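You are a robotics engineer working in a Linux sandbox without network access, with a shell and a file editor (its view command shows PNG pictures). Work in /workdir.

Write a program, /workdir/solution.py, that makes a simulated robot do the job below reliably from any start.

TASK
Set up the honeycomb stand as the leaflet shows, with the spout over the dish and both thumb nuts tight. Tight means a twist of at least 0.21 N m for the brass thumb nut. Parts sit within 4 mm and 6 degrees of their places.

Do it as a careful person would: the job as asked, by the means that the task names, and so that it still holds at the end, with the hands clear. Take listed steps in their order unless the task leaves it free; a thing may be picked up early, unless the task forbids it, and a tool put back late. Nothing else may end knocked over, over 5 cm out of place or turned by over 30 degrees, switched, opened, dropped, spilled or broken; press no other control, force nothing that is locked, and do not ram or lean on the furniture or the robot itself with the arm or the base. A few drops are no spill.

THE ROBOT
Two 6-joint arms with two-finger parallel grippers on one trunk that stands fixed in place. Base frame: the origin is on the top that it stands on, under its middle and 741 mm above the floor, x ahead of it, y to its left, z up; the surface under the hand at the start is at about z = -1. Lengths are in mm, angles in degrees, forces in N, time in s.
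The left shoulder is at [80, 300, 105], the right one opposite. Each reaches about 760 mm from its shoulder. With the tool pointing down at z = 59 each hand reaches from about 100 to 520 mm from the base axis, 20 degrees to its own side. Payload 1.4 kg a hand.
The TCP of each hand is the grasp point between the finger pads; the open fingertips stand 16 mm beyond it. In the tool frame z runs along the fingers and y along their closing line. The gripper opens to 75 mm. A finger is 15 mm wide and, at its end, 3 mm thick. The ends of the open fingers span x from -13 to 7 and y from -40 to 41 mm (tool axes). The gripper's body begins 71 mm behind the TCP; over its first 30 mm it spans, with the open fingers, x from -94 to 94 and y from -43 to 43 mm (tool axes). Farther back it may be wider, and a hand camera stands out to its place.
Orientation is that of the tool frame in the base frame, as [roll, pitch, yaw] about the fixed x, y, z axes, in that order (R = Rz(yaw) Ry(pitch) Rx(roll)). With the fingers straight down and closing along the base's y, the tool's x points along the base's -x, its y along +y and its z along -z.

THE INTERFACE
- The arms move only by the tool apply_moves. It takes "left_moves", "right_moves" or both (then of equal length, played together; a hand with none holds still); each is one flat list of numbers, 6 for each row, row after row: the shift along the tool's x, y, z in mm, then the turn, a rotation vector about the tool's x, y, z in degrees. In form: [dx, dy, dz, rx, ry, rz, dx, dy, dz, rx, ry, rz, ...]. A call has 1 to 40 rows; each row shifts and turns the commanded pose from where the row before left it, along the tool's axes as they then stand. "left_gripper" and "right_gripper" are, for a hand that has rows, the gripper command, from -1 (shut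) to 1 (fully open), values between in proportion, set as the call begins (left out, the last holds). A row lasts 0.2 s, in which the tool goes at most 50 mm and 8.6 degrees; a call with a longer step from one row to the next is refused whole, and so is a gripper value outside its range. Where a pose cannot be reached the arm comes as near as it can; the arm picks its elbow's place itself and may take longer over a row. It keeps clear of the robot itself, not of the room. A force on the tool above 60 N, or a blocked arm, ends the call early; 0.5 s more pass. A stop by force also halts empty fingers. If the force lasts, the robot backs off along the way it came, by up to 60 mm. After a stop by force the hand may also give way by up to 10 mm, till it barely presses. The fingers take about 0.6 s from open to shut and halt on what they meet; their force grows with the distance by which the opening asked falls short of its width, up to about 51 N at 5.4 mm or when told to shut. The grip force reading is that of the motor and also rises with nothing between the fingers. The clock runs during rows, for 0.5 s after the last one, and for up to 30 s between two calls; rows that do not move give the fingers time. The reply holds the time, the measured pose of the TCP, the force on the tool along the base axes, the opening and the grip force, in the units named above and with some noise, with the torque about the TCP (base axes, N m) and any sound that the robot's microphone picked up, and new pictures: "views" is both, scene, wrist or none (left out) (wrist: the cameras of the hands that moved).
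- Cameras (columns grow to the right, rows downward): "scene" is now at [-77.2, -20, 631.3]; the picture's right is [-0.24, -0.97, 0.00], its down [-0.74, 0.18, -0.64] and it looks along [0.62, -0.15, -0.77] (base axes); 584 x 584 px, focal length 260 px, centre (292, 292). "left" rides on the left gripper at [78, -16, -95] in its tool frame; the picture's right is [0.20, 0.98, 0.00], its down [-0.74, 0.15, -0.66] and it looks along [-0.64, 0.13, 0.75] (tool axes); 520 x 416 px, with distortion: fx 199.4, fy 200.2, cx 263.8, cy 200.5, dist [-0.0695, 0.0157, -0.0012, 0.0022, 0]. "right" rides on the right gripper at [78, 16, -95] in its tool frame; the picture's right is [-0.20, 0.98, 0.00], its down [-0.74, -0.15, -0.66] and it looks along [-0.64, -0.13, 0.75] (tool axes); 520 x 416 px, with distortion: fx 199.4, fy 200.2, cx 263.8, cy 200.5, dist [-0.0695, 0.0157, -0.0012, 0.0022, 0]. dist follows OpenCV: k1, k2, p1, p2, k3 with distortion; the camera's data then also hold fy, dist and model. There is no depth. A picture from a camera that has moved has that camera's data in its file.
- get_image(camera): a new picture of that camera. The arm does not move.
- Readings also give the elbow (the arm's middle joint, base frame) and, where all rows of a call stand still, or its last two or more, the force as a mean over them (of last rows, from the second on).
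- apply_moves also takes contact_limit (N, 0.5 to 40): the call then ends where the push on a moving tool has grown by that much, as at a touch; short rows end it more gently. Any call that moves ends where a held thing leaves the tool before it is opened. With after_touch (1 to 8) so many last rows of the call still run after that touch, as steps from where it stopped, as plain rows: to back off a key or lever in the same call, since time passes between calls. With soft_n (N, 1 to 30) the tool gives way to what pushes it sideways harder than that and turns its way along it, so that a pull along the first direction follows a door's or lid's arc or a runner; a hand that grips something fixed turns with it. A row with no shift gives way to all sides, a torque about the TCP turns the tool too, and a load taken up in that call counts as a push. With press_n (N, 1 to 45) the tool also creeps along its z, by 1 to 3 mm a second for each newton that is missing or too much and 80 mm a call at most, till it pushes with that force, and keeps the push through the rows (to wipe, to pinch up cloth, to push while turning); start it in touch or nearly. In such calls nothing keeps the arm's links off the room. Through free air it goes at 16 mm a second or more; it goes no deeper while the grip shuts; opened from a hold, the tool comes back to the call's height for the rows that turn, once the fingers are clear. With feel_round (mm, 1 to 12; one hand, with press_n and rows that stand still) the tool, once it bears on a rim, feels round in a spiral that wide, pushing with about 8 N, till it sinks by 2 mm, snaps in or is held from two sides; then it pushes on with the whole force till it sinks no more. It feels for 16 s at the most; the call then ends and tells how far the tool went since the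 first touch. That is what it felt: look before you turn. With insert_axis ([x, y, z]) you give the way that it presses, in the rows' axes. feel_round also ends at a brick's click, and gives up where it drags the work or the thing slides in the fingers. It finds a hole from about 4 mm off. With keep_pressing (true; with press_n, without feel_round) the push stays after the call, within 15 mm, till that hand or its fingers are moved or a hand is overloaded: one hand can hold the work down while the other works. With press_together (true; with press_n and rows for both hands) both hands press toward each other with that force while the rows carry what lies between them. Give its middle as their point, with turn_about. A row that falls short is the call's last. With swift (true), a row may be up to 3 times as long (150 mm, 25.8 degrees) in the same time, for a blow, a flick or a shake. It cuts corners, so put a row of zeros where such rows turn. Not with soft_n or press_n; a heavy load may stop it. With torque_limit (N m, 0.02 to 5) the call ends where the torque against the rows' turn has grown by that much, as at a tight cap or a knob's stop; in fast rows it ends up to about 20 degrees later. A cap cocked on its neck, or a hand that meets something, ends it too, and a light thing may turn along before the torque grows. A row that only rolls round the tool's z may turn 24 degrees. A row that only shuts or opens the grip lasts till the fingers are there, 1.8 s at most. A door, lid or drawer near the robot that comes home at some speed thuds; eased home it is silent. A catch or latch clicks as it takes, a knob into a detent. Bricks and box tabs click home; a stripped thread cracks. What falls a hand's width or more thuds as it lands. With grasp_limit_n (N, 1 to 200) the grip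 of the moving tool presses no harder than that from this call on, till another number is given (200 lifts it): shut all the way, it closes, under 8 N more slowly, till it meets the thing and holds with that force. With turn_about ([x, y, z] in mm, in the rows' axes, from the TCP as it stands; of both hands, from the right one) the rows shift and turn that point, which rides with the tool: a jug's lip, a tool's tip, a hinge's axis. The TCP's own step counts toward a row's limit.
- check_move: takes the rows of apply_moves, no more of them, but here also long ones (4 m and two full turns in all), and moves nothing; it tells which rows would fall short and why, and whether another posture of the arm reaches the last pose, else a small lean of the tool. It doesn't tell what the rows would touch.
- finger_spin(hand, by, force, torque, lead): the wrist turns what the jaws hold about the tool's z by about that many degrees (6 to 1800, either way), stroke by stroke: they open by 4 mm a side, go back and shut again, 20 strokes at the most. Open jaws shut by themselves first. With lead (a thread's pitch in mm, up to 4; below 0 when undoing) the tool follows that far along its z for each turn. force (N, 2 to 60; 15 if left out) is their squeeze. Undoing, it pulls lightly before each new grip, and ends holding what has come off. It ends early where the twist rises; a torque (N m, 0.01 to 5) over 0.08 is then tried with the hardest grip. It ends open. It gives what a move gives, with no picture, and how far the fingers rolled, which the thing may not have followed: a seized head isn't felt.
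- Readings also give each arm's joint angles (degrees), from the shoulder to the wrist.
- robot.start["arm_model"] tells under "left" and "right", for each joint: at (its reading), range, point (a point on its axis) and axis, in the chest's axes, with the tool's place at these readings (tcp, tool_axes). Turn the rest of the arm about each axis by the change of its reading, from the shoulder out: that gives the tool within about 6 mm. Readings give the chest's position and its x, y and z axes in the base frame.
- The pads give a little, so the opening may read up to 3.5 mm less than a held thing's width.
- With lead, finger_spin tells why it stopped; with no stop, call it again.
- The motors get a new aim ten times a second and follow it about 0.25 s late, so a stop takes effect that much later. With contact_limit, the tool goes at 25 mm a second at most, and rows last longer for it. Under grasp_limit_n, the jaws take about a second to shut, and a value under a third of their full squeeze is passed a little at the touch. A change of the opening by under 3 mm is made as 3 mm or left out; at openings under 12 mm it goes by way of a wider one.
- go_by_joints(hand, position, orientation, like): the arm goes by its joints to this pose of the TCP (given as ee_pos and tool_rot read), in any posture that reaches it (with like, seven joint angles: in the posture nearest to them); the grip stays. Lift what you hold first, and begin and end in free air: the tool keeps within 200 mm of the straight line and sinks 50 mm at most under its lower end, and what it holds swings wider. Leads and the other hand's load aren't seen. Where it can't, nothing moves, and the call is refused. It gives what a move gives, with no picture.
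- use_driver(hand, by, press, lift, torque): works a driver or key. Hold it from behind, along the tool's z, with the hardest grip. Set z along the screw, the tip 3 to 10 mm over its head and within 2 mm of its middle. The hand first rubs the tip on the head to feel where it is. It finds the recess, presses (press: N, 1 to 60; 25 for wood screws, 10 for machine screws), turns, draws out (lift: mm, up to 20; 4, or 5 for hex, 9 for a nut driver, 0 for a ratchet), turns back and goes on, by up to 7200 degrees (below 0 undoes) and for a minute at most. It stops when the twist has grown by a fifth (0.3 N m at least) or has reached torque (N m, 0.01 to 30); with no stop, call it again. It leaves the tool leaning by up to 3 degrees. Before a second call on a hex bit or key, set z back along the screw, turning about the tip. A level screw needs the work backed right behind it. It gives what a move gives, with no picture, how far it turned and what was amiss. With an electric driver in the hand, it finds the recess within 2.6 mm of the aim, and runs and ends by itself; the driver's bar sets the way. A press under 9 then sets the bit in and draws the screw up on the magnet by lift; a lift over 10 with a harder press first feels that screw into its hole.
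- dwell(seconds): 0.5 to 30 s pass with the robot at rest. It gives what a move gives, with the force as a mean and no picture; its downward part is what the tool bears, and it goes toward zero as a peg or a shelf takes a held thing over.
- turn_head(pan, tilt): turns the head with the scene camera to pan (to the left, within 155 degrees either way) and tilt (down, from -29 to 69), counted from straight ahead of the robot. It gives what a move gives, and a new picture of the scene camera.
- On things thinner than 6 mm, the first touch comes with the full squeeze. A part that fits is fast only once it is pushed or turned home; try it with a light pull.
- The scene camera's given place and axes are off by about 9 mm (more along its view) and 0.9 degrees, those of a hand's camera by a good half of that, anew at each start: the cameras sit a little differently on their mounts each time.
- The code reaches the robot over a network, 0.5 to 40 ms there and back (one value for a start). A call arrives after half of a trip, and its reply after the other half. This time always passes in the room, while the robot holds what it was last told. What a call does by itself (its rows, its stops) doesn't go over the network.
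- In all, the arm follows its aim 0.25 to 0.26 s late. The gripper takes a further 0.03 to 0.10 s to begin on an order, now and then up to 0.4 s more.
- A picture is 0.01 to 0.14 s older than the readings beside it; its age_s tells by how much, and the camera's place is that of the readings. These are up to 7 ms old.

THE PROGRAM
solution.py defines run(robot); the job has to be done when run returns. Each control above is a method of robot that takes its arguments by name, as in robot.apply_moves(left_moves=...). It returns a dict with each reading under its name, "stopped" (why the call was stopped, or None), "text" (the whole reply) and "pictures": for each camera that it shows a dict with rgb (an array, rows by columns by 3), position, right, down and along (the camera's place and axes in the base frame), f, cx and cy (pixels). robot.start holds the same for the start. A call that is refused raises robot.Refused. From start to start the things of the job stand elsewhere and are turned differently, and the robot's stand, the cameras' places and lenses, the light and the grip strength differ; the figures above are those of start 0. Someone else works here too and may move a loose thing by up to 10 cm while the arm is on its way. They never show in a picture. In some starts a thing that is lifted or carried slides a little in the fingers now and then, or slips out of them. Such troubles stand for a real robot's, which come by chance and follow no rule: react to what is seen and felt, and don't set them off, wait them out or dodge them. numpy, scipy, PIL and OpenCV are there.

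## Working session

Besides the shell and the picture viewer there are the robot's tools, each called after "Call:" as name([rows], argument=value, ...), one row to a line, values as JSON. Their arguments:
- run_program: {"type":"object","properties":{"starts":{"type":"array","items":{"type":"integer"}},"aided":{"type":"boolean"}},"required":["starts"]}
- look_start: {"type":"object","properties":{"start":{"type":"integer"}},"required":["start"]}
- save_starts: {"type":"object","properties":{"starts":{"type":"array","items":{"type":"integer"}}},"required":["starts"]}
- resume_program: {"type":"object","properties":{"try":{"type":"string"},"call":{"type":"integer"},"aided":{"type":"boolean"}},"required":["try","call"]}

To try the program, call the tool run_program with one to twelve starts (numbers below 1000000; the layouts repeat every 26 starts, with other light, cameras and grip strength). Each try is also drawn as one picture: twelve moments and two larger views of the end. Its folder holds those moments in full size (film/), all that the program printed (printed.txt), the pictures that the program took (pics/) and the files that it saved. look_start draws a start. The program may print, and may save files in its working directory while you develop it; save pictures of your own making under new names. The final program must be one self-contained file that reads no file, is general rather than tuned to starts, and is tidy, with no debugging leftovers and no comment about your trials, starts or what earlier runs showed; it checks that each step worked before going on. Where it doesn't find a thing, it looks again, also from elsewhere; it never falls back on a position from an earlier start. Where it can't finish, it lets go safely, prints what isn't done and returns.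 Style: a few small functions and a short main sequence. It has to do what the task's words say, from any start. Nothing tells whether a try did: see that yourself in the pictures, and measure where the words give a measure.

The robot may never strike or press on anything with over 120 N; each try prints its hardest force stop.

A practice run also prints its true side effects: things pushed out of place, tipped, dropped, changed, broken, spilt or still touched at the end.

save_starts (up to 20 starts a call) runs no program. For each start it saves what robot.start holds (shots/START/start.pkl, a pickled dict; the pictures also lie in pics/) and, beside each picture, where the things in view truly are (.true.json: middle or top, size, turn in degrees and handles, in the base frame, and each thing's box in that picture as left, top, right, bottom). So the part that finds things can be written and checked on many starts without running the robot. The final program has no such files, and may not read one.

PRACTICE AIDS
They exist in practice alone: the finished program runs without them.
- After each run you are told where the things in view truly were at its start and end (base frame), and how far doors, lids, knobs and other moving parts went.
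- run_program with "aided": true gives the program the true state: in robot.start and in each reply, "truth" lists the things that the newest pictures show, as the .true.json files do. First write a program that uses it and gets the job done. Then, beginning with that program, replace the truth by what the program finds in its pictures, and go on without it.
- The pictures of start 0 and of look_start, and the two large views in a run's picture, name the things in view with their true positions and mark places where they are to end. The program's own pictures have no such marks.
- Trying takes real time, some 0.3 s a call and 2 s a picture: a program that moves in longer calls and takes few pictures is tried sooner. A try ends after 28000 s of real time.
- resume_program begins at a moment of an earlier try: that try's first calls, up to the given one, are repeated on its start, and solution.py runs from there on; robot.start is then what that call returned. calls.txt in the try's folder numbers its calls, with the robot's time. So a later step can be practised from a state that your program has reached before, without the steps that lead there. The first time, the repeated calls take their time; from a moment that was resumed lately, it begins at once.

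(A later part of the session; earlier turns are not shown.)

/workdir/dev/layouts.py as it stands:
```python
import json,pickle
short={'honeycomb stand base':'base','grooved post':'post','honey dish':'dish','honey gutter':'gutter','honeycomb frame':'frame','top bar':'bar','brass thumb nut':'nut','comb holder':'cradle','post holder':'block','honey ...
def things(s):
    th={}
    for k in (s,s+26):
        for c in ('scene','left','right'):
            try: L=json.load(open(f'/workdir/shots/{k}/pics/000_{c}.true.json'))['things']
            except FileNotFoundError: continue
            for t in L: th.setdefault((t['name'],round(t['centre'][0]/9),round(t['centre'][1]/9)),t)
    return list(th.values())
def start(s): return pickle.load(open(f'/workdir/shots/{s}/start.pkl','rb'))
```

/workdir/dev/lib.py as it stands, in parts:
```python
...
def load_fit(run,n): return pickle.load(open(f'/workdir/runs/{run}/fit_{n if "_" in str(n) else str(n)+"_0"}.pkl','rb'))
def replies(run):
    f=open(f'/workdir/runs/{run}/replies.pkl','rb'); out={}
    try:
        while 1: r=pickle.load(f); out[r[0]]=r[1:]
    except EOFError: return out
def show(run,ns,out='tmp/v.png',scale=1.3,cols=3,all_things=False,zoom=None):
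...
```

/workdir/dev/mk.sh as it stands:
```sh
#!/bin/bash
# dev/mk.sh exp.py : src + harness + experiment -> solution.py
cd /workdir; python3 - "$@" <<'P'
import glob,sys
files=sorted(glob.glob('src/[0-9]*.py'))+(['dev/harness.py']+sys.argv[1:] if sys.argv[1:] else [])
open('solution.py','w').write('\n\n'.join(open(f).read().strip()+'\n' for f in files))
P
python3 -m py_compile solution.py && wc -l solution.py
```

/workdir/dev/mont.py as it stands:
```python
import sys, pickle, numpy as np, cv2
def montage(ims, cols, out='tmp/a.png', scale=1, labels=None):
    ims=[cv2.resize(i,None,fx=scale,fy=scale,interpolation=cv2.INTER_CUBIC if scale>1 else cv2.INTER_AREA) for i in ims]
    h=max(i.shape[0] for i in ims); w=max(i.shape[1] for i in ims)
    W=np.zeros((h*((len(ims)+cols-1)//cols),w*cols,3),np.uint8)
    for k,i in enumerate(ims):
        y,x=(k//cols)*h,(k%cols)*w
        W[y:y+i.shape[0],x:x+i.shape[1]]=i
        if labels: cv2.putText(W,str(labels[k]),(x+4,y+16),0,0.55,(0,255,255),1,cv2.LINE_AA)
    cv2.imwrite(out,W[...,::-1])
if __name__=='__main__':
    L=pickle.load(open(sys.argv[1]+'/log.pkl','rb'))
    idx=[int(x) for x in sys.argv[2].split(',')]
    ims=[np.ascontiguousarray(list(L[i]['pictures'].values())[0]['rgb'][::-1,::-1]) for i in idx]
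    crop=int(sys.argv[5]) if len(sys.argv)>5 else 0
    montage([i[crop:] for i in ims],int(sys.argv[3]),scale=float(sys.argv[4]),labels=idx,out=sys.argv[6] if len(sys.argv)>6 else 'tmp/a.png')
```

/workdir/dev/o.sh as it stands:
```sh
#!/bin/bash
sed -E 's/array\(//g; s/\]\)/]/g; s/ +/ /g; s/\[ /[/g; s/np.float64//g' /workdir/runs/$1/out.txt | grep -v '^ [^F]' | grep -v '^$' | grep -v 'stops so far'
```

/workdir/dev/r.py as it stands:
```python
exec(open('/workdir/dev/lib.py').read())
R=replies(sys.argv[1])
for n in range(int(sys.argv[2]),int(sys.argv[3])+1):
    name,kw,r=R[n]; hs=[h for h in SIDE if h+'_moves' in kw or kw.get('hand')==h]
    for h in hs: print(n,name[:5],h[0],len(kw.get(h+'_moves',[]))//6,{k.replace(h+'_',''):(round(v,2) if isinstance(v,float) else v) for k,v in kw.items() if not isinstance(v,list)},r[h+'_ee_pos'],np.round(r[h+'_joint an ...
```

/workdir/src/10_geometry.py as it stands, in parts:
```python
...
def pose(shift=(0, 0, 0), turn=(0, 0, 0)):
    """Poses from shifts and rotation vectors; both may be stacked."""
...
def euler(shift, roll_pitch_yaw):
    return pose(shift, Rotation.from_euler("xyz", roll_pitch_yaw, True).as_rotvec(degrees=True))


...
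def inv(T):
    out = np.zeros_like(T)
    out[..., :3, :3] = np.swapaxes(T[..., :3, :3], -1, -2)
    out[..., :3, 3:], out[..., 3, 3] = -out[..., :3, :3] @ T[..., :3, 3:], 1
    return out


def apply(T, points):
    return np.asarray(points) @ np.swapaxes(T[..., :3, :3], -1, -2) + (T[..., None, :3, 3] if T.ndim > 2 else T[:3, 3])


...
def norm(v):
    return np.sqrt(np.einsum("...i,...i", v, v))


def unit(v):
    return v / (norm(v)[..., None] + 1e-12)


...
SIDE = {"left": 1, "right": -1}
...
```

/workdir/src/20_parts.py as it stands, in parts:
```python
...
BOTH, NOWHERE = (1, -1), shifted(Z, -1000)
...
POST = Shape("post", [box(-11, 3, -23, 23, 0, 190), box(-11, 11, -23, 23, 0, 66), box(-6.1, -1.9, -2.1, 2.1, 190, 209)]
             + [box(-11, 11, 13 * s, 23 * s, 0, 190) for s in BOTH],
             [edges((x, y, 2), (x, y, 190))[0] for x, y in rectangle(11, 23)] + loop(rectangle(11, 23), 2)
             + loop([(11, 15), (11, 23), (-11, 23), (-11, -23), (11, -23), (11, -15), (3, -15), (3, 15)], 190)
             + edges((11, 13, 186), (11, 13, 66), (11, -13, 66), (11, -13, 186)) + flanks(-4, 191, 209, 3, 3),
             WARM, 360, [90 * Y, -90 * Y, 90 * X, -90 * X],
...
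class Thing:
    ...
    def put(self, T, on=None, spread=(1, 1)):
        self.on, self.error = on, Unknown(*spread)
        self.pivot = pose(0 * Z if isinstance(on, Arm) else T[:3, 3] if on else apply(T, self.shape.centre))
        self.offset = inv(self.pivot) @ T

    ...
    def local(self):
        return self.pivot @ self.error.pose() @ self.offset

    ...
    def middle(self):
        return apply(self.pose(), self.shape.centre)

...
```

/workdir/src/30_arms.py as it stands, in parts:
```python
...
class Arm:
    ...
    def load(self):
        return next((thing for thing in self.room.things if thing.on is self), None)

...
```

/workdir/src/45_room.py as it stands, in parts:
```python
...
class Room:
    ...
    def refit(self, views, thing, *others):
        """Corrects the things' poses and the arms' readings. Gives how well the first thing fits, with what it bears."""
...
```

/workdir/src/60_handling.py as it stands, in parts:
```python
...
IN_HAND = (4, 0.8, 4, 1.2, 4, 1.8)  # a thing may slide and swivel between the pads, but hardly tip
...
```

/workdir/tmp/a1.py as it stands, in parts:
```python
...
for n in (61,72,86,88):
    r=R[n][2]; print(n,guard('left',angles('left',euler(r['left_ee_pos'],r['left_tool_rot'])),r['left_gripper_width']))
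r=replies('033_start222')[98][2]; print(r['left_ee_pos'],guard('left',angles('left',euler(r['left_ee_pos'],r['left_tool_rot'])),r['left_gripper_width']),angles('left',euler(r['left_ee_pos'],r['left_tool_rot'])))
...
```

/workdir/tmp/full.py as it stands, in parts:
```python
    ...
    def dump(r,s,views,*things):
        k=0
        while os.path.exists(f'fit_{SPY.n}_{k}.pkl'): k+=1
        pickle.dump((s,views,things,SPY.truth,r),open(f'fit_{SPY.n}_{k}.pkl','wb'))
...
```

```bash
cd /workdir && python3 dev/r.py 037_start204 160 245 | cut -c1-220; cat dev/lib.py | head -90; cat dev/s.sh dev/w.sh
```

```text
160 apply l 1 {'views': 'wrist'} [409.3, 573.0, 122.3] [-38, 0, 0, 142, -40, 89, -1] F [-1.8, -0.8, -0.5] w 46.3 0.0  
161 apply l 4 {} [428.3, 589.6, 122.6] [-37, 5, 0, 137, -40, 93, 0] F [-0.3, -1.1, 0.0] w 46.3 0.1  
162 apply l 2 {} [439.6, 596.6, 118.0] [-37, 8, 0, 134, -41, 94, 0] F [-0.7, -1.2, 0.0] w 46.3 0.0  
163 apply l 2 {} [445.7, 602.8, 117.5] [-37, 10, 0, 132, -41, 94, 0] F [-1.0, -0.3, 0.8] w 46.3 0.2  
164 apply l 1 {'grasp_limit_n': 200, 'gripper': -1.0} [446.0, 604.0, 119.0] [-37, 10, 0, 132, -41, 93, 0] F [-0.2, 0.5, 0.3] w 21.6 51.2  
165 apply l 7 {} [448.7, 603.3, 151.8] [-37, 6, 0, 128, -33, 94, 0] F [0.3, -0.6, -1.6] w 21.6 51.4  
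166 apply l 1 {} [448.7, 603.3, 151.5] [-37, 6, 0, 128, -33, 94, 0] F [0.2, 1.0, -1.1] w 21.6 50.9  
167 apply l 1 {'views': 'wrist'} [448.7, 603.3, 151.6] [-37, 6, 0, 128, -33, 94, 0] F [-0.1, -0.3, -1.9] w 21.6 50.9  
168 apply l 32 {} [589.9, 327.4, 415.0] [-8, 8, 0, 104, -51, 78, 21] F [-3.6, 0.0, -2.2] w 21.6 51.0  
169 apply l 32 {} [396.7, -76.8, 426.5] [29, 30, 0, 74, -68, 30, 82] F [-1.3, 0.0, -2.2] w 21.6 51.0  
170 apply r 18 {} [455.7, -386.1, 414.5] [-31, -13, 0, 99, 2, 49, 46] F [1.0, -1.5, 0.8] w 70.3 0.1  
171 apply r 18 {'gripper': 0.23} [333.3, -141.1, 359.3] [0, -31, 0, 131, -28, 33, 48] F [1.0, -1.7, -1.0] w 46.3 0.1  
172 apply l 1 {'views': 'wrist'} [396.7, -76.7, 426.6] [29, 30, 0, 74, -68, 30, 82] F [-0.6, 0.4, -2.2] w 21.6 50.9  
172 apply r 1 {'views': 'wrist'} [333.4, -141.1, 359.1] [0, -31, 0, 131, -28, 33, 48] F [1.1, 0.0, 0.6] w 46.3 0.1  
173 apply r 6 {} [350.0, -104.1, 352.8] [12, -28, 0, 140, -45, 52, 50] F [-0.3, 0.0, 1.0] w 46.3 0.1  
174 apply r 2 {} [359.5, -93.5, 355.0] [15, -26, 0, 137, -44, 54, 48] F [0.2, 0.7, -2.5] w 46.3 0.0  
175 apply r 2 {} [362.4, -85.6, 357.5] [16, -24, 0, 136, -44, 55, 48] F [-1.2, 0.0, 0.2] w 46.3 0.1  
176 apply r 1 {'grasp_limit_n': 200, 'gripper': -1.0} [362.8, -86.0, 357.4] [16, -24, 0, 136, -44, 55, 48] F [-2.1, -0.1, 0.0] w 21.4 51.0  
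177 apply r 1 {} [362.6, -85.7, 357.9] [16, -24, 0, 136, -44, 55, 48] F [-0.6, -1.9, -2.1] w 21.4 50.7  
178 apply l 2 {} [396.9, -76.4, 426.0] [29, 30, 0, 74, -68, 30, 82] F [1.6, -0.6, 1.5] w 21.6 51.2  
179 apply l 1 {'gripper': -0.05} [397.1, -76.5, 425.6] [29, 30, 0, 74, -68, 30, 82] F [0.0, 0.7, -0.3] w 35.5 0.0  
180 apply l 6 {} [403.7, -53.0, 412.4] [26, 30, 0, 78, -76, 28, 87] F [2.2, 0.1, 0.5] w 35.5 0.0  
181 apply r 1 {} [362.9, -85.8, 357.8] [16, -24, 0, 136, -44, 55, 48] F [-0.2, -0.8, -1.6] w 21.4 50.8  
182 apply r 1 {'views': 'wrist'} [362.9, -85.8, 357.8] [16, -24, 0, 136, -44, 55, 48] F [0.0, -0.5, -1.7] w 21.4 51.0  
183 apply l 2 {} [403.3, -53.5, 411.4] [26, 30, 0, 78, -77, 28, 87] F [-0.2, -0.3, -0.6] w 35.5 0.1  
184 apply l 1 {'gripper': 0.32} [403.1, -53.3, 411.7] [26, 30, 0, 78, -77, 28, 88] F [-0.5, 0.4, 0.1] w 49.4 0.1  
185 apply l 6 {} [406.7, -27.9, 402.2] [23, 30, 0, 81, -86, 27, 94] F [-1.5, -0.9, 0.7] w 49.4 0.1  
186 apply l 23 {} [619.0, 373.6, 423.5] [-20, 21, 0, 66, -6, 55, 50] F [1.8, 0.8, 1.5] w 49.4 0.1  
187 apply l 22 {} [224.5, 629.5, 327.1] [-65, 11, 0, 48, 82, 87, 0] F [0.3, 0.2, 1.4] w 49.4 0.1  
188 apply r 30 {} [473.6, -33.3, 344.0] [34, -2, 0, 123, -50, 82, -52] F [-0.6, -1.2, -0.9] w 21.4 50.9  
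189 apply l 17 {} [434.7, 280.9, 405.3] [-2, 3, 0, 50, 71, 89, 41] F [0.5, 0.7, 2.2] w 49.4 0.1  
190 apply l 16 {'gripper': 0.23} [413.6, 49.6, 420.7] [31, 4, 0, 56, 56, 93, 65] F [-0.1, -1.2, 1.8] w 45.6 0.0  
191 apply l 1 {'views': 'wrist'} [413.6, 49.7, 420.7] [31, 4, 0, 56, 56, 93, 65] F [0.4, 0.1, -0.6] w 45.6 0.1  
191 apply r 1 {'views': 'wrist'} [473.6, -33.4, 344.0] [34, -2, 0, 123, -50, 82, -52] F [-0.4, -0.4, -1.5] w 21.4 51.1  
192 apply l 3 {} [432.2, 37.5, 409.1] [33, 8, 0, 54, 54, 97, 66] F [0.7, -0.7, 0.6] w 45.6 0.0  
193 apply l 2 {} [445.5, 30.5, 401.5] [33, 11, 0, 53, 54, 97, 66] F [-1.3, 1.1, -1.8] w 45.6 0.1  
194 apply l 1 {} [451.8, 29.2, 402.0] [32, 12, 0, 51, 54, 97, 66] F [3.6, -1.9, 2.4] w 45.6 0.1  
195 apply l 1 {'grasp_limit_n': 200, 'gripper': -1.0} [452.6, 30.4, 400.4] [32, 12, 0, 51, 54, 97, 66] F [1.0, 1.1, 0.6] w 21.1 51.2  
196 apply l 1 {} [452.6, 30.2, 400.9] [32, 12, 0, 51, 54, 97, 66] F [-2.1, 1.8, -2.2] w 21.1 50.9  
197 apply r 2 {} [474.4, -34.3, 344.6] [34, -2, 0, 123, -50, 82, -52] F [0.0, -0.2, 0.5] w 21.4 51.6  
198 apply r 1 {'gripper': -0.06} [474.4, -34.3, 344.6] [34, -2, 0, 123, -50, 82, -52] F [0.2, 0.4, 1.2] w 35.3 0.0  
199 apply r 6 {} [454.3, -51.2, 332.1] [34, -6, 0, 130, -52, 82, -52] F [1.6, 0.7, 0.6] w 35.3 0.1  
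200 apply l 1 {} [452.2, 30.1, 398.1] [32, 12, 0, 51, 54, 97, 66] F [-0.6, 0.5, -2.8] w 21.1 50.9  
201 apply l 1 {'views': 'wrist'} [452.2, 30.1, 398.1] [32, 12, 0, 51, 54, 97, 66] F [-1.4, 0.9, -2.5] w 21.1 51.3  
202 apply r 28 {} [497.2, -233.0, 343.8] [5, -15, 0, 114, -6, 68, -48] F [-1.4, -0.5, -1.8] w 35.3 0.2  
203 apply r 27 {} [218.6, -627.0, 324.0] [-65, 11, 0, 48, 83, 89, 4] F [2.7, -2.4, 3.3] w 35.3 0.0  
204 apply l 21 {} [437.1, 200.4, 182.2] [12, -17, 0, 129, 4, 83, 0] F [-1.3, -1.6, 6.8] w 21.1 51.2  
205 apply l 1 {'views': 'wrist'} [437.1, 200.3, 182.3] [12, -17, 0, 129, 4, 83, 0] F [-0.6, -1.7, 4.9] w 21.1 50.9  
206 apply r 24 {} [495.2, -381.6, 279.4] [-3, 19, 0, 55, 70, 99, -53] F [3.2, -0.4, 3.0] w 35.3 0.1  
207 apply r 23 {} [423.7, 72.8, 247.5] [56, 26, 0, 60, 59, 109, -107] F [-0.6, -1.6, 0.5] w 35.3 0.1  
208 apply r 1 {'views': 'wrist'} [423.8, 72.6, 247.6] [56, 26, 0, 60, 59, 109, -107] F [0.3, -0.7, -0.2] w 35.3 0.0  
209 apply r 28 {} [475.6, -77.9, 125.7] [14, 20, 0, 138, -57, 32, -106] F [-0.8, 0.2, 0.3] w 35.3 0.1  
210 apply r 1 {'views': 'wrist'} [475.4, -77.6, 125.8] [14, 20, 0, 138, -57, 32, -106] F [0.3, -0.4, 0.6] w 35.3 0.1  
211 apply r 28 {} [310.3, 66.1, 367.0] [44, -8, 0, 127, -59, 53, -16] F [-0.9, 0.4, 0.5] w 35.3 0.0  
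212 apply r 28 {} [297.8, 147.3, 105.4] [64, 23, 0, 137, -64, 110, 84] F [-0.3, -0.9, 0.2] w 35.3 0.0  
213 apply r 1 {'views': 'wrist'} [297.7, 147.3, 103.9] [64, 23, 0, 137, -64, 110, 84] F [-0.2, -0.1, 0.4] w 35.3 0.1  
214 apply l 10 {} [442.4, 203.3, 180.9] [13, -17, 0, 131, 0, 89, 3] F [-2.3, 0.4, 8.4] w 21.1 51.2  
215 apply l 6 {} [447.5, 202.8, 179.9] [14, -16, 0, 132, -3, 90, 3] F [-2.6, -1.3, 9.2] w 21.1 51.1  
216 apply l 3 {} [449.5, 202.4, 179.8] [14, -16, 0, 132, -4, 90, 3] F [-2.4, -1.3, 10.6] w 21.1 51.1  
217 apply l 1 {} [449.9, 202.5, 179.7] [14, -16, 0, 132, -4, 90, 3] F [-1.5, -3.2, 10.4] w 21.1 50.5  
218 apply l 1 {} [450.3, 202.9, 179.7] [14, -16, 0, 132, -4, 90, 3] F [-2.4, -2.0, 10.5] w 21.1 51.2  
219 apply l 1 {} [450.4, 203.3, 179.7] [13, -16, 0, 132, -4, 90, 3] F [-1.5, -1.8, 9.7] w 21.1 50.5  
220 apply l 2 {} [450.9, 206.4, 179.6] [13, -16, 0, 131, -3, 90, 3] F [-1.1, -2.2, 6.8] w 21.1 50.9  
221 apply l 1 {'views': 'wrist'} [451.0, 206.3, 179.6] [13, -16, 0, 131, -3, 90, 3] F [-2.0, -2.9, 7.3] w 21.1 51.0  
221 apply r 1 {'views': 'wrist'} [297.7, 147.3, 103.9] [64, 23, 0, 137, -64, 110, 84] F [-0.2, 0.0, 0.2] w 35.3 0.1  
222 apply l 5 {} [448.8, 209.2, 178.2] [13, -19, 0, 141, -19, 91, 3] F [-2.8, -2.7, 11.9] w 21.1 50.9  
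223 apply l 1 {} [448.7, 208.8, 178.2] [13, -19, 0, 141, -20, 91, 3] F [-0.5, -1.9, 9.3] w 21.1 51.0  
224 apply l 1 {} [448.7, 208.9, 178.2] [13, -19, 0, 141, -20, 91, 3] F [-0.9, -2.4, 8.5] w 21.1 51.4  
225 apply l 1 {} [448.5, 208.0, 178.2] [14, -19, 0, 142, -20, 91, 3] F [-0.3, -0.7, 8.8] w 21.1 51.0  
226 apply l 1 {} [448.7, 208.0, 178.1] [14, -19, 0, 142, -20, 91, 3] F [-1.5, -1.6, 9.7] w 21.1 51.2  
227 apply l 1 {} [448.7, 208.0, 178.1] [14, -19, 0, 142, -20, 91, 3] F [-2.1, -1.8, 9.3] w 21.1 51.6  
228 apply l 2 {} [448.4, 209.5, 178.0] [14, -19, 0, 141, -19, 92, 2] F [0.2, -1.3, 6.2] w 21.1 50.5  
229 apply l 1 {'views': 'wrist'} [448.4, 209.5, 178.1] [14, -19, 0, 141, -19, 92, 2] F [-1.4, -1.5, 7.2] w 21.1 51.2  
229 apply r 1 {'views': 'wrist'} [297.7, 147.3, 103.9] [64, 23, 0, 137, -64, 110, 84] F [-0.2, 0.3, 1.1] w 35.3 0.1  
230 apply r 26 {} [551.2, -188.1, 285.6] [18, 2, 0, 100, 6, 118, 63] F [-1.2, -1.0, -1.5] w 35.3 0.1  
231 apply r 25 {} [219.1, -628.8, 322.0] [-65, 11, 0, 49, 82, 90, 4] F [0.7, 0.9, 0.2] w 35.3 0.0  
232 apply l 36 {} [415.7, -21.5, 196.0] [58, 10, 0, 113, -19, 146, 5] F [3.1, 17.0, 13.9] w 21.1 50.2  
233 apply l 1 {'views': 'wrist'} [415.8, -21.5, 196.0] [58, 10, 0, 113, -19, 146, 5] F [2.9, 15.9, 13.0] w 21.1 50.7  
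234 apply r 29 {} [458.3, -115.4, 259.7] [3, 18, 0, 82, 46, 30, 65] F [0.5, 0.6, -0.2] w 35.3 0.0  
235 apply r 1 {'views': 'wrist'} [458.4, -115.5, 259.6] [3, 18, 0, 82, 46, 30, 65] F [0.9, -0.5, 0.3] w 35.3 0.0  
236 apply l 8 {} [399.9, -55.2, 197.0] [61, 10, 0, 113, -19, 139, 6] F [4.5, 9.5, 9.9] w 21.1 51.0  
237 apply l 5 {} [399.9, -55.5, 196.1] [61, 10, 0, 113, -21, 139, 6] F [5.6, 10.7, 10.8] w 21.1 51.1  
238 apply l 4 {} [400.1, -55.9, 195.5] [61, 10, 0, 115, -24, 139, 6] F [4.8, 12.1, 12.6] w 21.6 51.6  
239 apply l 4 {} [405.0, -46.8, 198.0] [60, 10, 0, 115, -24, 141, 5] F [-1.4, 4.0, -0.3] w 20.9 50.7  
240 apply l 1 {'gripper': -0.07} [405.3, -43.3, 198.2] [60, 10, 0, 115, -24, 141, 4] F [0.8, 3.1, 0.9] w 34.6 0.1  
241 apply l 6 {} [377.9, -37.9, 199.7] [64, 6, 0, 118, -23, 146, 5] F [0.3, 0.0, -0.1] w 34.8 0.0  
242 apply l 1 {'views': 'wrist'} [377.9, -38.0, 199.7] [64, 6, 0, 118, -23, 146, 5] F [0.6, 0.2, -0.4] w 34.8 0.1  
242 apply r 1 {'views': 'wrist'} [458.4, -115.5, 259.6] [3, 18, 0, 82, 46, 30, 65] F [0.7, -0.8, 0.4] w 35.3 0.1  
243 apply l 23 {} [490.6, 193.3, 195.7] [20, 2, 0, 101, 24, 109, 13] F [-1.9, 0.3, -1.7] w 34.8 0.0  
244 apply l 23 {} [224.4, 629.0, 327.6] [-65, 11, 0, 48, 82, 87, 0] F [0.5, 1.4, 1.2] w 34.8 0.2  
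import os; os.environ['OMP_NUM_THREADS']='1'; os.environ['OPENBLAS_NUM_THREADS']='1'
import glob,sys,pickle,time,types
sys.path.insert(0,'/workdir/dev')
for _f in sorted(glob.glob('/workdir/src/[0-9]*.py')): exec(compile(open(_f).read(),_f,'exec'))
from mont import montage
import layouts
np.set_printoptions(precision=2,suppress=True,linewidth=200)
NAMES={'honeycomb stand base':BASE,'grooved post':POST,'honey dish':DISH,'honey gutter':GUTTER,'honeycomb frame':FRAME,'top bar':BAR,'brass thumb nut':NUT,'comb holder':CRADLE,'post holder':BLOCK,'honeycomb stand leaflet':LEAFLET}
def true_things(L):
    out={}
    for t in L:
        if t['name'] in NAMES:
            sh=NAMES[t['name']]; T=pose(t['centre'][:2]+[6*(sh is FRAME)],Z*t['yaw'])@pose((0,49*(sh is LEAFLET),0))@sh.rests[int(t['tilt']==90)]
            if not any(o.shape is sh and norm((o.pose()-T)[:3,3])<5 for o in out): out[Thing(sh,T)]=1
    return list(out)
def load_survey(run):
    run='/workdir/runs/'+run
    if os.path.exists(run+'/survey.pkl'):
        room,views=pickle.load(open(run+'/survey.pkl','rb')); s=int(run.split('start')[1])%26
        for v in views: del v.png
        return room,views,true_things([t for n,r in replies(run[14:]).items() if n<56 for t in r[2].get('truth',[])]+layouts.things(s))
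    L=pickle.load(open(run+'/log.pkl','rb')); room=Room(types.SimpleNamespace(start=L[0])); views=[]
    for r in L:
        for a in room.arms: a.note(r)
        for c,p in r['pictures'].items():
            if r is not L[0] or c=='scene': views.append(View(p,room.arms,{a.hand:a for a in room.arms}.get(c),room.head))
    return room,views,true_things([t for r in L for t in r['truth']])
def yaw(T): return np.degrees(np.arctan2(T[1,0],T[0,0]))
def compare(things,truth):
    m=[min([o for o in truth if o.shape is t.shape] or [t],key=lambda o:norm(o.middle()-t.middle())) for t in things]
    cen=lambda L:np.array([t.middle()[:2]@(1,1j) for t in L]); a,b=cen(things),cen(m); ok=(abs(a-b)<25)&[t.shape not in(LEAFLET,PLATE) for t in things]
    r=((b[ok]-b[ok].mean())*np.conj(a[ok]-a[ok].mean())).sum(); sc=abs(r)/(abs(a[ok]-a[ok].mean())**2).sum(); r/=abs(r); e=(a-a[ok].mean())*r*sc+b[ok].mean()-b
    return sc,[(t,abs(d),(yaw(t.pose())+np.angle(r,1)-yaw(o.pose())+t.shape.period/2)%max(t.shape.period,1e-9)-t.shape.period/2) for t,o,d in zip(things,m,e)]
def draw(view,things,scale=2,scenery=()):
    im=cv2.resize(view.rgb,None,fx=scale,fy=scale,interpolation=cv2.INTER_CUBIC); C=view.chain()[0]; B=view.blockers({*things,*scenery})
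    for t in things:
        for u in outline(view,C,t.chain(view)[0],t.shape,B)[1]: cv2.circle(im,tuple(np.rint(((u+.5)*scale-.5)*16).astype(int).tolist()),14,(255,0,255) if isinstance(t.on,Arm) else (0,255,0),-1,cv2.LINE_AA,4)
    return im
def crop(view,things,at,size=110,scale=4,scenery=()):
    u,ok=view.project(apply(inv(view.chain()[0]),np.array([at],float))); im=draw(view,things,scale,scenery)
    return cv2.getRectSubPix(im,(size*scale,size*scale),tuple(np.clip(u[0],0,600)*scale))
exec(open('/workdir/dev/harness.py').read())
def load_fit(run,n): return pickle.load(open(f'/workdir/runs/{run}/fit_{n if "_" in str(n) else str(n)+"_0"}.pkl','rb'))
def replies(run):
    f=open(f'/workdir/runs/{run}/replies.pkl','rb'); out={}
    try:
        while 1: r=pickle.load(f); out[r[0]]=r[1:]
    except EOFError: return out
def show(run,ns,out='tmp/v.png',scale=1.3,cols=3,all_things=False,zoom=None):
    ims=[]
    for n in ns:
        room,views,things,tr,res=load_fit(run,n)
        for v in views:
            if zoom: im=crop(v,list(things),zoom[0](room,things),zoom[1],zoom[2],room.things)
            else: im=draw(v,room.things if all_things else list(things),scale,room.things)
            cv2.putText(im,f'{n} {v.arm.hand if v.arm else "scene"}',(4,16),0,.6,(255,255,0),2); ims.append(im)
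    sheet(ims,out,cols)
def sheet(ims,out='tmp/v.png',cols=3):
    h,w=max(i.shape[0] for i in ims),max(i.shape[1] for i in ims); cols=min(cols,len(ims)); M=np.zeros((h*-(-len(ims)//cols),w*cols,3),np.uint8)
    for k,i in enumerate(ims): M[k//cols*h:k//cols*h+i.shape[0],k%cols*w:k%cols*w+i.shape[1]]=i
    cv2.imwrite(out,M[...,::-1])
def load_survey2(run,n=55):
    room,views,a=pickle.load(open(f'/workdir/runs/{run}/survey_{n}.pkl','rb')); s=int(run.split('start')[1])%26
    return room,views,a,true_things([t for k,r in replies(run).items() if n-55<k<=n for t in r[2].get('truth',[])]+layouts.things(s)*(n==55))
#!/bin/bash
# summary of a batch
for d in /workdir/runs/$1_start*; do r=$(basename $d); echo "== $r $(grep -c notin $d/out.txt) notin, $(grep -c 'wiggle True' $d/out.txt)/$(grep -c wiggle $d/out.txt) wiggles"; /workdir/dev/o.sh $r | grep -E 'PRINT|FINAL|Error|TEXT [^s]|found' | sed -E 's/ [0-9]+r\]/]/; s/approached as far as the arm can: row [0-9]+//; s/; the commanded pose is now the measured one//; s/\.0\b//g' | cut -c1-${2:-250}; done
#!/bin/bash
/workdir/dev/o.sh $1 | awk -F'[[ ]' "\$2>=$2 && \$2<=$3" | sed -E 's/ [0-9]+s [0-9]+r//; s/\.0\]/]/g; s/comb frame/frame/' | cut -c1-${4:-120}
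```

```bash
cd /workdir && cat dev/harness.py | head -120; ls runs/037_start204 | grep -E 'fit_(19|20|21|22|23|24)' | tr '\n' ' '; grep -n -i -E 'slid|slip' runs/037_start204/*.txt | cut -c1-200 | head
```

```text
# dev only: logging, checkpoints
import os,sys,pickle,types,time,traceback,builtins
np.set_printoptions(precision=2,suppress=True,linewidth=220)
_T0=time.time(); _m=types.ModuleType('sol'); sys.modules['sol']=_m
for _n,_c in list(globals().items()):
    if isinstance(_c,type) and _n in ('Room','Arm','Stance','Thing','Unknown','View','Shape','Station','Place'): _c.__module__='sol'; setattr(_m,_n,_c)
def _shape(n): return [s for s in globals().values() if isinstance(s,Shape) and s.name==n][0]
_shape.__module__='sol'; _m._shape=_shape
Shape.__reduce__=lambda s:(_shape,(s.name,))
Room.__getstate__=lambda s:{k:v for k,v in s.__dict__.items() if k!='robot'}
def _vget(s):
    if not hasattr(s,'png'): s.png=cv2.imencode('.png',s.rgb,[cv2.IMWRITE_PNG_COMPRESSION,1])[1]
    return {k:v for k,v in s.__dict__.items() if k not in('image','rgb')}
def _vset(s,d):
    s.__dict__.update(d); s.rgb=cv2.imdecode(s.png,1); s.image=np.int16(cv2.GaussianBlur(np.float32(s.rgb)@OPPONENT.T,(0,0),0.6)/SHADE)
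View.__getstate__,View.__setstate__=_vget,_vset
Unknown.mean=0
class Spy:
    def __init__(s,robot,n=0): s.r,s.n,s.start,s.Refused,s.last,s.truth=robot,n,robot.start,robot.Refused,robot.start,[]; globals()['SPY']=s
    def __getattr__(s,name):
        def f(**kw):
            r=getattr(s.r,name)(**kw); s.n+=1; s.last=r
            if 'truth' in r: s.truth=r['truth']
            with open('replies.pkl','ab') as o: pickle.dump((s.n,name,kw,{k:v for k,v in r.items() if k!='pictures'}),o)
            if r['stopped']: log('STOP',r['stopped'][:200])
            for l in r['text'].split('\n')[bool(r['stopped']):]:
                if not l.startswith(('time_s','left_','right_','chest','head pan','left joints allow','right joints allow','stops so far')): log('TEXT',l[:220])
            return r
        return f
def log(*a):
    with open('out.txt','a') as o: builtins.print(f"[{SPY.n} {SPY.last.get('time_s',0):.0f}s {time.time()-_T0:.0f}r]",*a,file=o)
def save(room,tag='',**extra):
    pickle.dump(dict(room=room,**extra),open(f'ck_{SPY.n}.pkl','wb')); log('checkpoint',tag)
def resume(robot,run,n):
    d=pickle.load(open(f'/workdir/runs/{run}/ck_{n}.pkl','rb')); d['room'].robot=Spy(robot,n); return d
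def spy_fits():
    old=Room.refit
    def refit(s,views,*things,**kw):
        k=0
        while os.path.exists(f'fit_{SPY.n}_{k}.pkl'): k+=1
        with open(f'fit_{SPY.n}_{k}.pkl','wb') as o:
            r=old(s,views,*things,**kw); pickle.dump((s,views,things,SPY.truth,r),o)
        return r
    Room.refit=refit
def truth(*names):
    b=[t for t in SPY.truth if 'stand base' in t['name']]
    B=inv(pose(b[0]['centre'][:2]+[b[0]['foot_top_z'][0]],b[0]['yaw']*Z)) if b else np.eye(4)
    return [(t['name'][-6:],apply(B,t['centre']).round(1).tolist(),round(t['foot_top_z'][0]+B[2,3]),(t['yaw']-(b[0]['yaw'] if b else 0)+180)%360-180,t['tilt']) for t in SPY.truth if any(t['name'].endswith(n) for n in names)]
fit_191_0.pkl fit_201_0.pkl fit_213_0.pkl fit_213_1.pkl fit_221_0.pkl fit_221_1.pkl fit_229_0.pkl fit_229_1.pkl fit_242_0.pkl runs/037_start204/out.txt:67:[229 618s 1121r] PRINT post: it slid in the fingers
```

```bash
cd /workdir && cat > tmp/a.py <<'E'
exec(open('dev/lib.py').read())
show('037_start204',['201_0','213_1','235_0'],scale=1.0,cols=4)
E
python3 tmp/a.py
```

```text
Traceback (most recent call last):
  File "/workdir/tmp/a.py", line 2, in <module>
    show('037_start204',['201_0','213_1','235_0'],scale=1.0,cols=4)
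    ~~~~^^^^^^^^^^^^^^^^^^^^^^^^^^^^^^^^^^^^^^^^^^^^^^^^^^^^^^^^^^^
  File "<string>", line 52, in show
  File "<string>", line 43, in load_fit
FileNotFoundError: [Errno 2] No such file or directory: '/workdir/runs/037_start204/fit_235_0.pkl'
```

```bash
cd /workdir && cat > tmp/a.py <<'E'
exec(open('dev/lib.py').read())
show('037_start204',['191_0','201_0','213_1','242_0'],scale=1.0,cols=3)
R=replies('037_start204')
for n in (191,201,205,213,221,229,233,235,242):
    r=R[n][2]; T=euler(r['left_ee_pos'],r['left_tool_rot'])
    for t in r.get('truth',[]):
        if 'post' in t['name'] and 'holder' not in t['name']: print(n,np.array(t['centre']),apply(inv(T),t['centre']),t['tilt'])
E
python3 tmp/a.py
```

```text
191 [454. -27. 368.] [51.   -7.33 87.39] 54
191 [395.  -6. 108.] [176.98 221.65 144.15] 0
201 [453. -27. 365.] [54.31 -7.54 36.75] 54
201 [395.  -6. 108.] [176.46 218.11 100.12] 0
205 [448. 190. 127.] [44.74 -3.3  35.65] 5
205 [395.  -6. 108.] [  67.39 -204.67   58.5 ] 0
213 [448. 191. 127.] [44.83 -2.96 35.31] 5
213 [395.  -6. 108.] [  65.89 -205.39   58.86] 0
221 [457. 198. 126.] [47.22 -4.37 27.  ] 2
221 [395.  -6. 108.] [  80.06 -215.7    20.01] 0
229 [453. 202. 126.] [49.5  -4.85 17.83] 2
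229 [395.  -6. 108.] [  77.14 -219.53    7.78] 0
233 [425.  -8. 142.] [53.58  7.49 16.01] 11
233 [394. -21. 109.] [ 88.5  -10.89  -9.71] 9
235 [425.  -8. 142.] [54.17  7.74 15.67] 11
235 [394. -21. 109.] [ 89.05 -10.62 -10.12] 9
242 [ 587. -107.   17.] [153.73 -52.59 235.51] 90
242 [380. -52. 109.] [ 88.45 -20.11  14.1 ] 4
```

View /workdir/tmp/v.png

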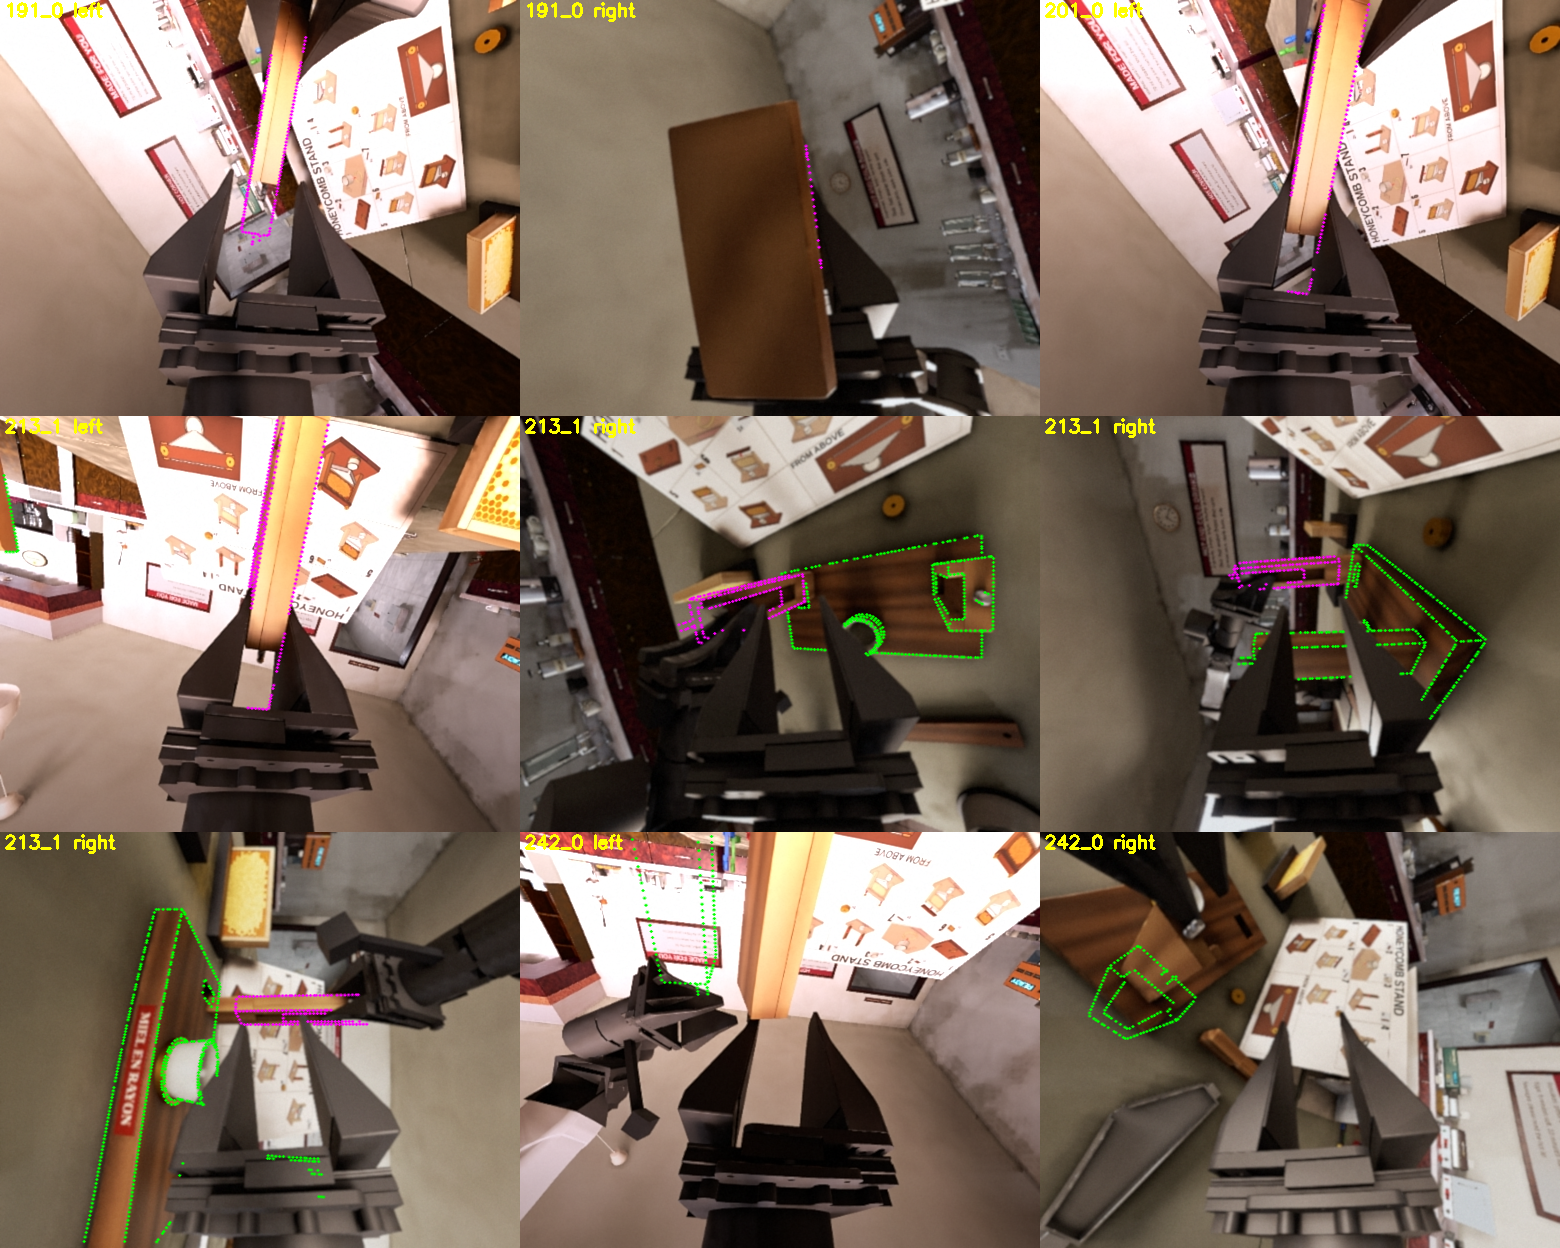

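```bash
cd /workdir && dev/w.sh 037_start204 140 171; cat > tmp/a.py <<'E'
exec(open('dev/lib.py').read())
show('037_start204',['160_0','167_0','172_0','182_0'],scale=1.0,cols=3)
R=replies('037_start204')
for n in (160,167,172,182,191):
    r=R[n][2]
    for t in r.get('truth',[]):
        if 'post' in t['name'] and 'holder' not in t['name']: print(n,np.array(t['centre']),[apply(inv(euler(r[h+'_ee_pos'],r[h+'_tool_rot'])),t['centre']) for h in SIDE],t['tilt'])
    room,views,things,tr,res=load_fit('037_start204',n); th=things[0]; print('  est',th.middle(), apply(th.local(),POST.centre), inv(th.local())[:3,3])
E
python3 tmp/a.py
```

```text
[140] conf base 4 [1.1] [-1.3 1.6 0] 0.1
[140] conf post 4 [0.9] [1.2 -0.3 -0.6] 2.4
[142] settled [1.1 1.3 22.1] [111.0 30.8 135]y179t0
[144] wiggle True [0.5 -0.6 8] [110.1 30.5 121]y179t1
[147] conf base 2 [1.2] [-0.6 -0.3 -0] 0.2
[147] conf post 2 [1] [-0.4 0.2 0.2] 0.4
[147] IN [-0.4 0.5 0.6] [109.3 29.4 114]y-180t0 
[151] insp 2 1.0 [0.1 0.6 1.0 -0.4 0.1 -0.8] [109.3 29.4 114]y-180t0
[151] checkpoint post
[157] conf post 2 [1.3] [-0.0 1.4 0] 0.3
[157] top 2 [1.0 62]
[157] top 2 [0.2 54]
[160] conf post 1 [1.3] [0.5 0.1 0] 3.0
[167] conf post 1 [1.3] [-4.6 0.1 2.6] 2.6
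[167] took left 21.6 [0.3 -8.7 126.3]
160 [425. 591.  99.] [array([18.12,  4.65, 27.63]), array([ 994.34,  632.  , -430.35])] 0
160 [395.  -6. 108.] [array([  83.06, -453.  , -351.49]), array([ 548.37,  382.37, -120.21])] 0
  est [429.35 592.33 104.49] [429.35 592.33 104.49] [-149.3   716.17   -0.02]
167 [428. 594.  99.] [array([ 55.83,   6.13, -11.26]), array([ 995.79,  635.89, -431.19])] 2
167 [395.  -6. 108.] [array([ 125.08, -429.52, -419.41]), array([ 548.37,  382.37, -120.21])] 0
  est [435.2  595.29 143.26] [22.78  0.07 -5.75] [  0.3   -8.75 126.31]
172 [353. -88. 379.] [array([65.11, -7.74, -1.82]), array([-2.98, 14.87, 58.05])] 36
172 [395.  -6. 108.] [array([ 231.49,  126.79, -191.95]), array([ 235.75, -135.84,  105.19])] 0
  est [377.72 -79.97 423.84] [ 17.4   -0.01 -11.77] [  0.38 -10.71 122.56]
182 [353. -88. 379.] [array([ 63.37, -11.56,  26.7 ]), array([-14.84,  18.21,  -0.62])] 36
182 [395.  -6. 108.] [array([ 228.63,  124.16, -163.56]), array([ 229.49, -130.89,   -0.05])] 0
  est [376.83 -78.77 422.24] [-34.04   1.17  40.04] [ 0.93  0.23 51.94]
191 [454. -27. 368.] [array([51.  , -7.33, 87.39]), array([-29.67, -10.8 ,  -2.02])] 54
191 [395.  -6. 108.] [array([176.98, 221.65, 144.15]), array([  62.59,  214.67, -112.36])] 0
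  est [459.95   5.05 401.07] [-34.72   0.25  40.94] [ 0.55 -2.05 50.87]
```

View /workdir/tmp/v.png

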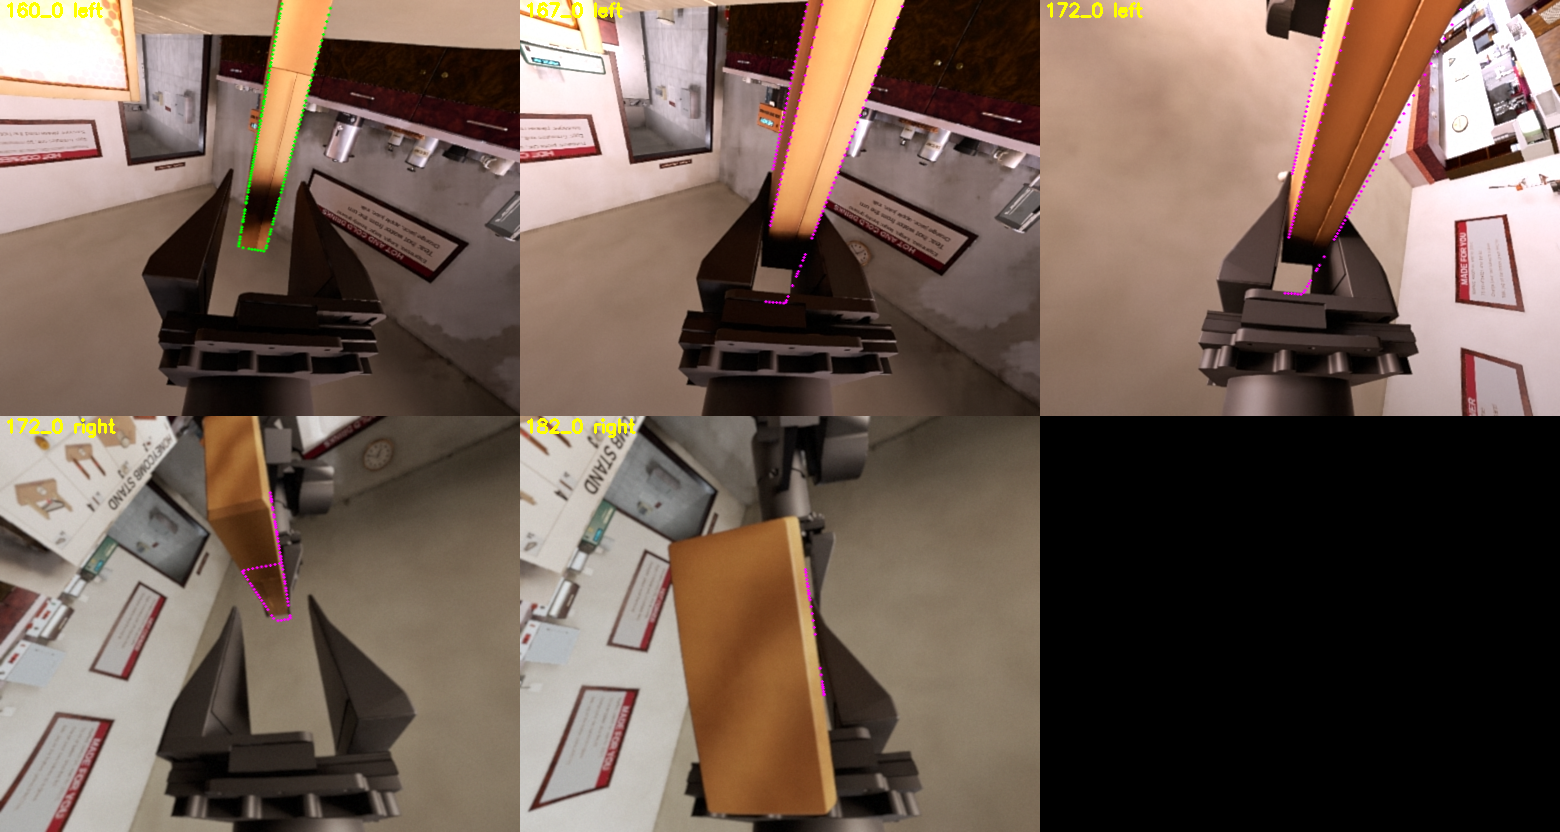

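```bash
cd /workdir && cp -r src bak/src_07 && df -h . | tail -1 && ls runs | sed 's/_.*//' | uniq -c | tail -12 | tr '\n' ' '; cat > tmp/idx.py <<'E'
exec(open('dev/lib.py').read())
out=[]
for f in sorted(glob.glob('runs/037_*/fit_*.pkl')):
    try: room,views,things,tr,res=pickle.load(open(f,'rb'))
    except Exception as e: continue
    th=things[0]
    if isinstance(th.on,Arm): out.append((f,th.shape.name,len(views),float(res)))
pickle.dump(out,open('tmp/inhand.pkl','wb'))
import collections; print(collections.Counter((n,v) for f,n,v,r in out))
E
time python3 tmp/idx.py
```

```text
/dev/vda        252G   18G   65G  22% /
      1 026      10 027      12 028      12 029      12 030       1 031       2 032      12 033       1 034       1 035       1 036      12 037 Counter({('post', 2): 43, ('post', 1): 33, ('thumb nut', 1): 28, ('post', 4): 26, ('gutter', 1): 17, ('thumb nut', 4): 17, ('comb frame', 1): 16, ('top bar', 1): 16, ('top bar', 2): 16, ('comb frame', 2): 13, ('dish', 1): 12, ('dish', 4): 12, ('gutter', 4): 11, ('gutter', 2): 11, ('comb frame', 4): 11, ('dish', 2): 11, ('top bar', 4): 10, ('thumb nut', 2): 1})
real	0m15.046s
user	0m13.910s
sys	0m0.867s
```

```bash
cd /workdir && cat > tmp/slide.py <<'E'
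exec(open('dev/lib.py').read())
if len(sys.argv)>2: exec(open(sys.argv[2]).read())
L=[e for e in pickle.load(open('tmp/inhand.pkl','rb')) if e[2]>1 and e[1] in ('post','top bar','comb frame','gutter') and e[3]>0.75 and not ('start204' in e[0] and 160<int(e[0].split('fit_')[1].split('_')[0]))]
L=[e for k,e in enumerate(L) if (k%2==0 if e[1]=='post' else k%5==0)]
rng=np.random.default_rng(1); res={}
t0=time.time()
for f,name,nv,q in L:
    for d in eval(sys.argv[1]):
        room,views,things,tr,r0=pickle.load(open(f,'rb')); th=things[0]; ref=th.local(); sh=th.shape
        ax=unit(ref[:3,np.ptp(sh.points,axis=0).argmax()]*(1,0,1))
        th.put(pose(d*rng.choice(BOTH)*ax+rng.normal(0,(1.5,0.2,1.5)),rng.normal(0,(0.3,2,0.3)))@ref,th.on,IN_HAND)
        q1=room.refit(views,*things)
        e=norm(apply(th.local(),sh.corners[0])-apply(ref,sh.corners[0])).max()
        res.setdefault((name,nv,d),[]).append(e)
for k in sorted(res): e=np.array(res[k]); print(k,f'{(e<6).sum()}/{len(e)}',np.sort(e[e>=6]).round())
print(time.time()-t0)
E
(python3 tmp/slide.py '(0,)' > tmp/s0.txt &  python3 tmp/slide.py '(35,)' > tmp/s1.txt; wait); cat tmp/s0.txt tmp/s1.txt
```

```text
3.814697265625e-06
3.0994415283203125e-06
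```

```bash
cd /workdir && python3 -c "
import pickle
L=pickle.load(open('tmp/inhand.pkl','rb')); print(L[:5])"; cat dev/res.sh; ls dev
```

```text
[('runs/037_start200/fit_104_0.pkl', 'post', 1, 0.0), ('runs/037_start200/fit_113_1.pkl', 'post', 4, 0.0), ('runs/037_start200/fit_120_1.pkl', 'post', 2, 0.0), ('runs/037_start200/fit_140_0.pkl', 'post', 1, 0.0), ('runs/037_start200/fit_148_1.pkl', 'post', 4, 0.0)]
#!/bin/bash
# dev/res.sh RUN call steps | dev/res.sh (no resume)
cd /workdir; if [ -z "$1" ]; then R="None,9"; else R="('$1',$2),${3:-9}"; fi
sed -i "s/^RESUME,STEPS=.*/RESUME,STEPS=$R/" tmp/full.py; dev/mk.sh tmp/full.py
collect.py
ed.py
explore_common.py
fitmodel.py
harness.py
kin.py
kin0.py
layouts.py
lib.py
measure.py
mk.sh
mont.py
o.sh
r.py
res.sh
s.sh
sfm.py
w.sh
```

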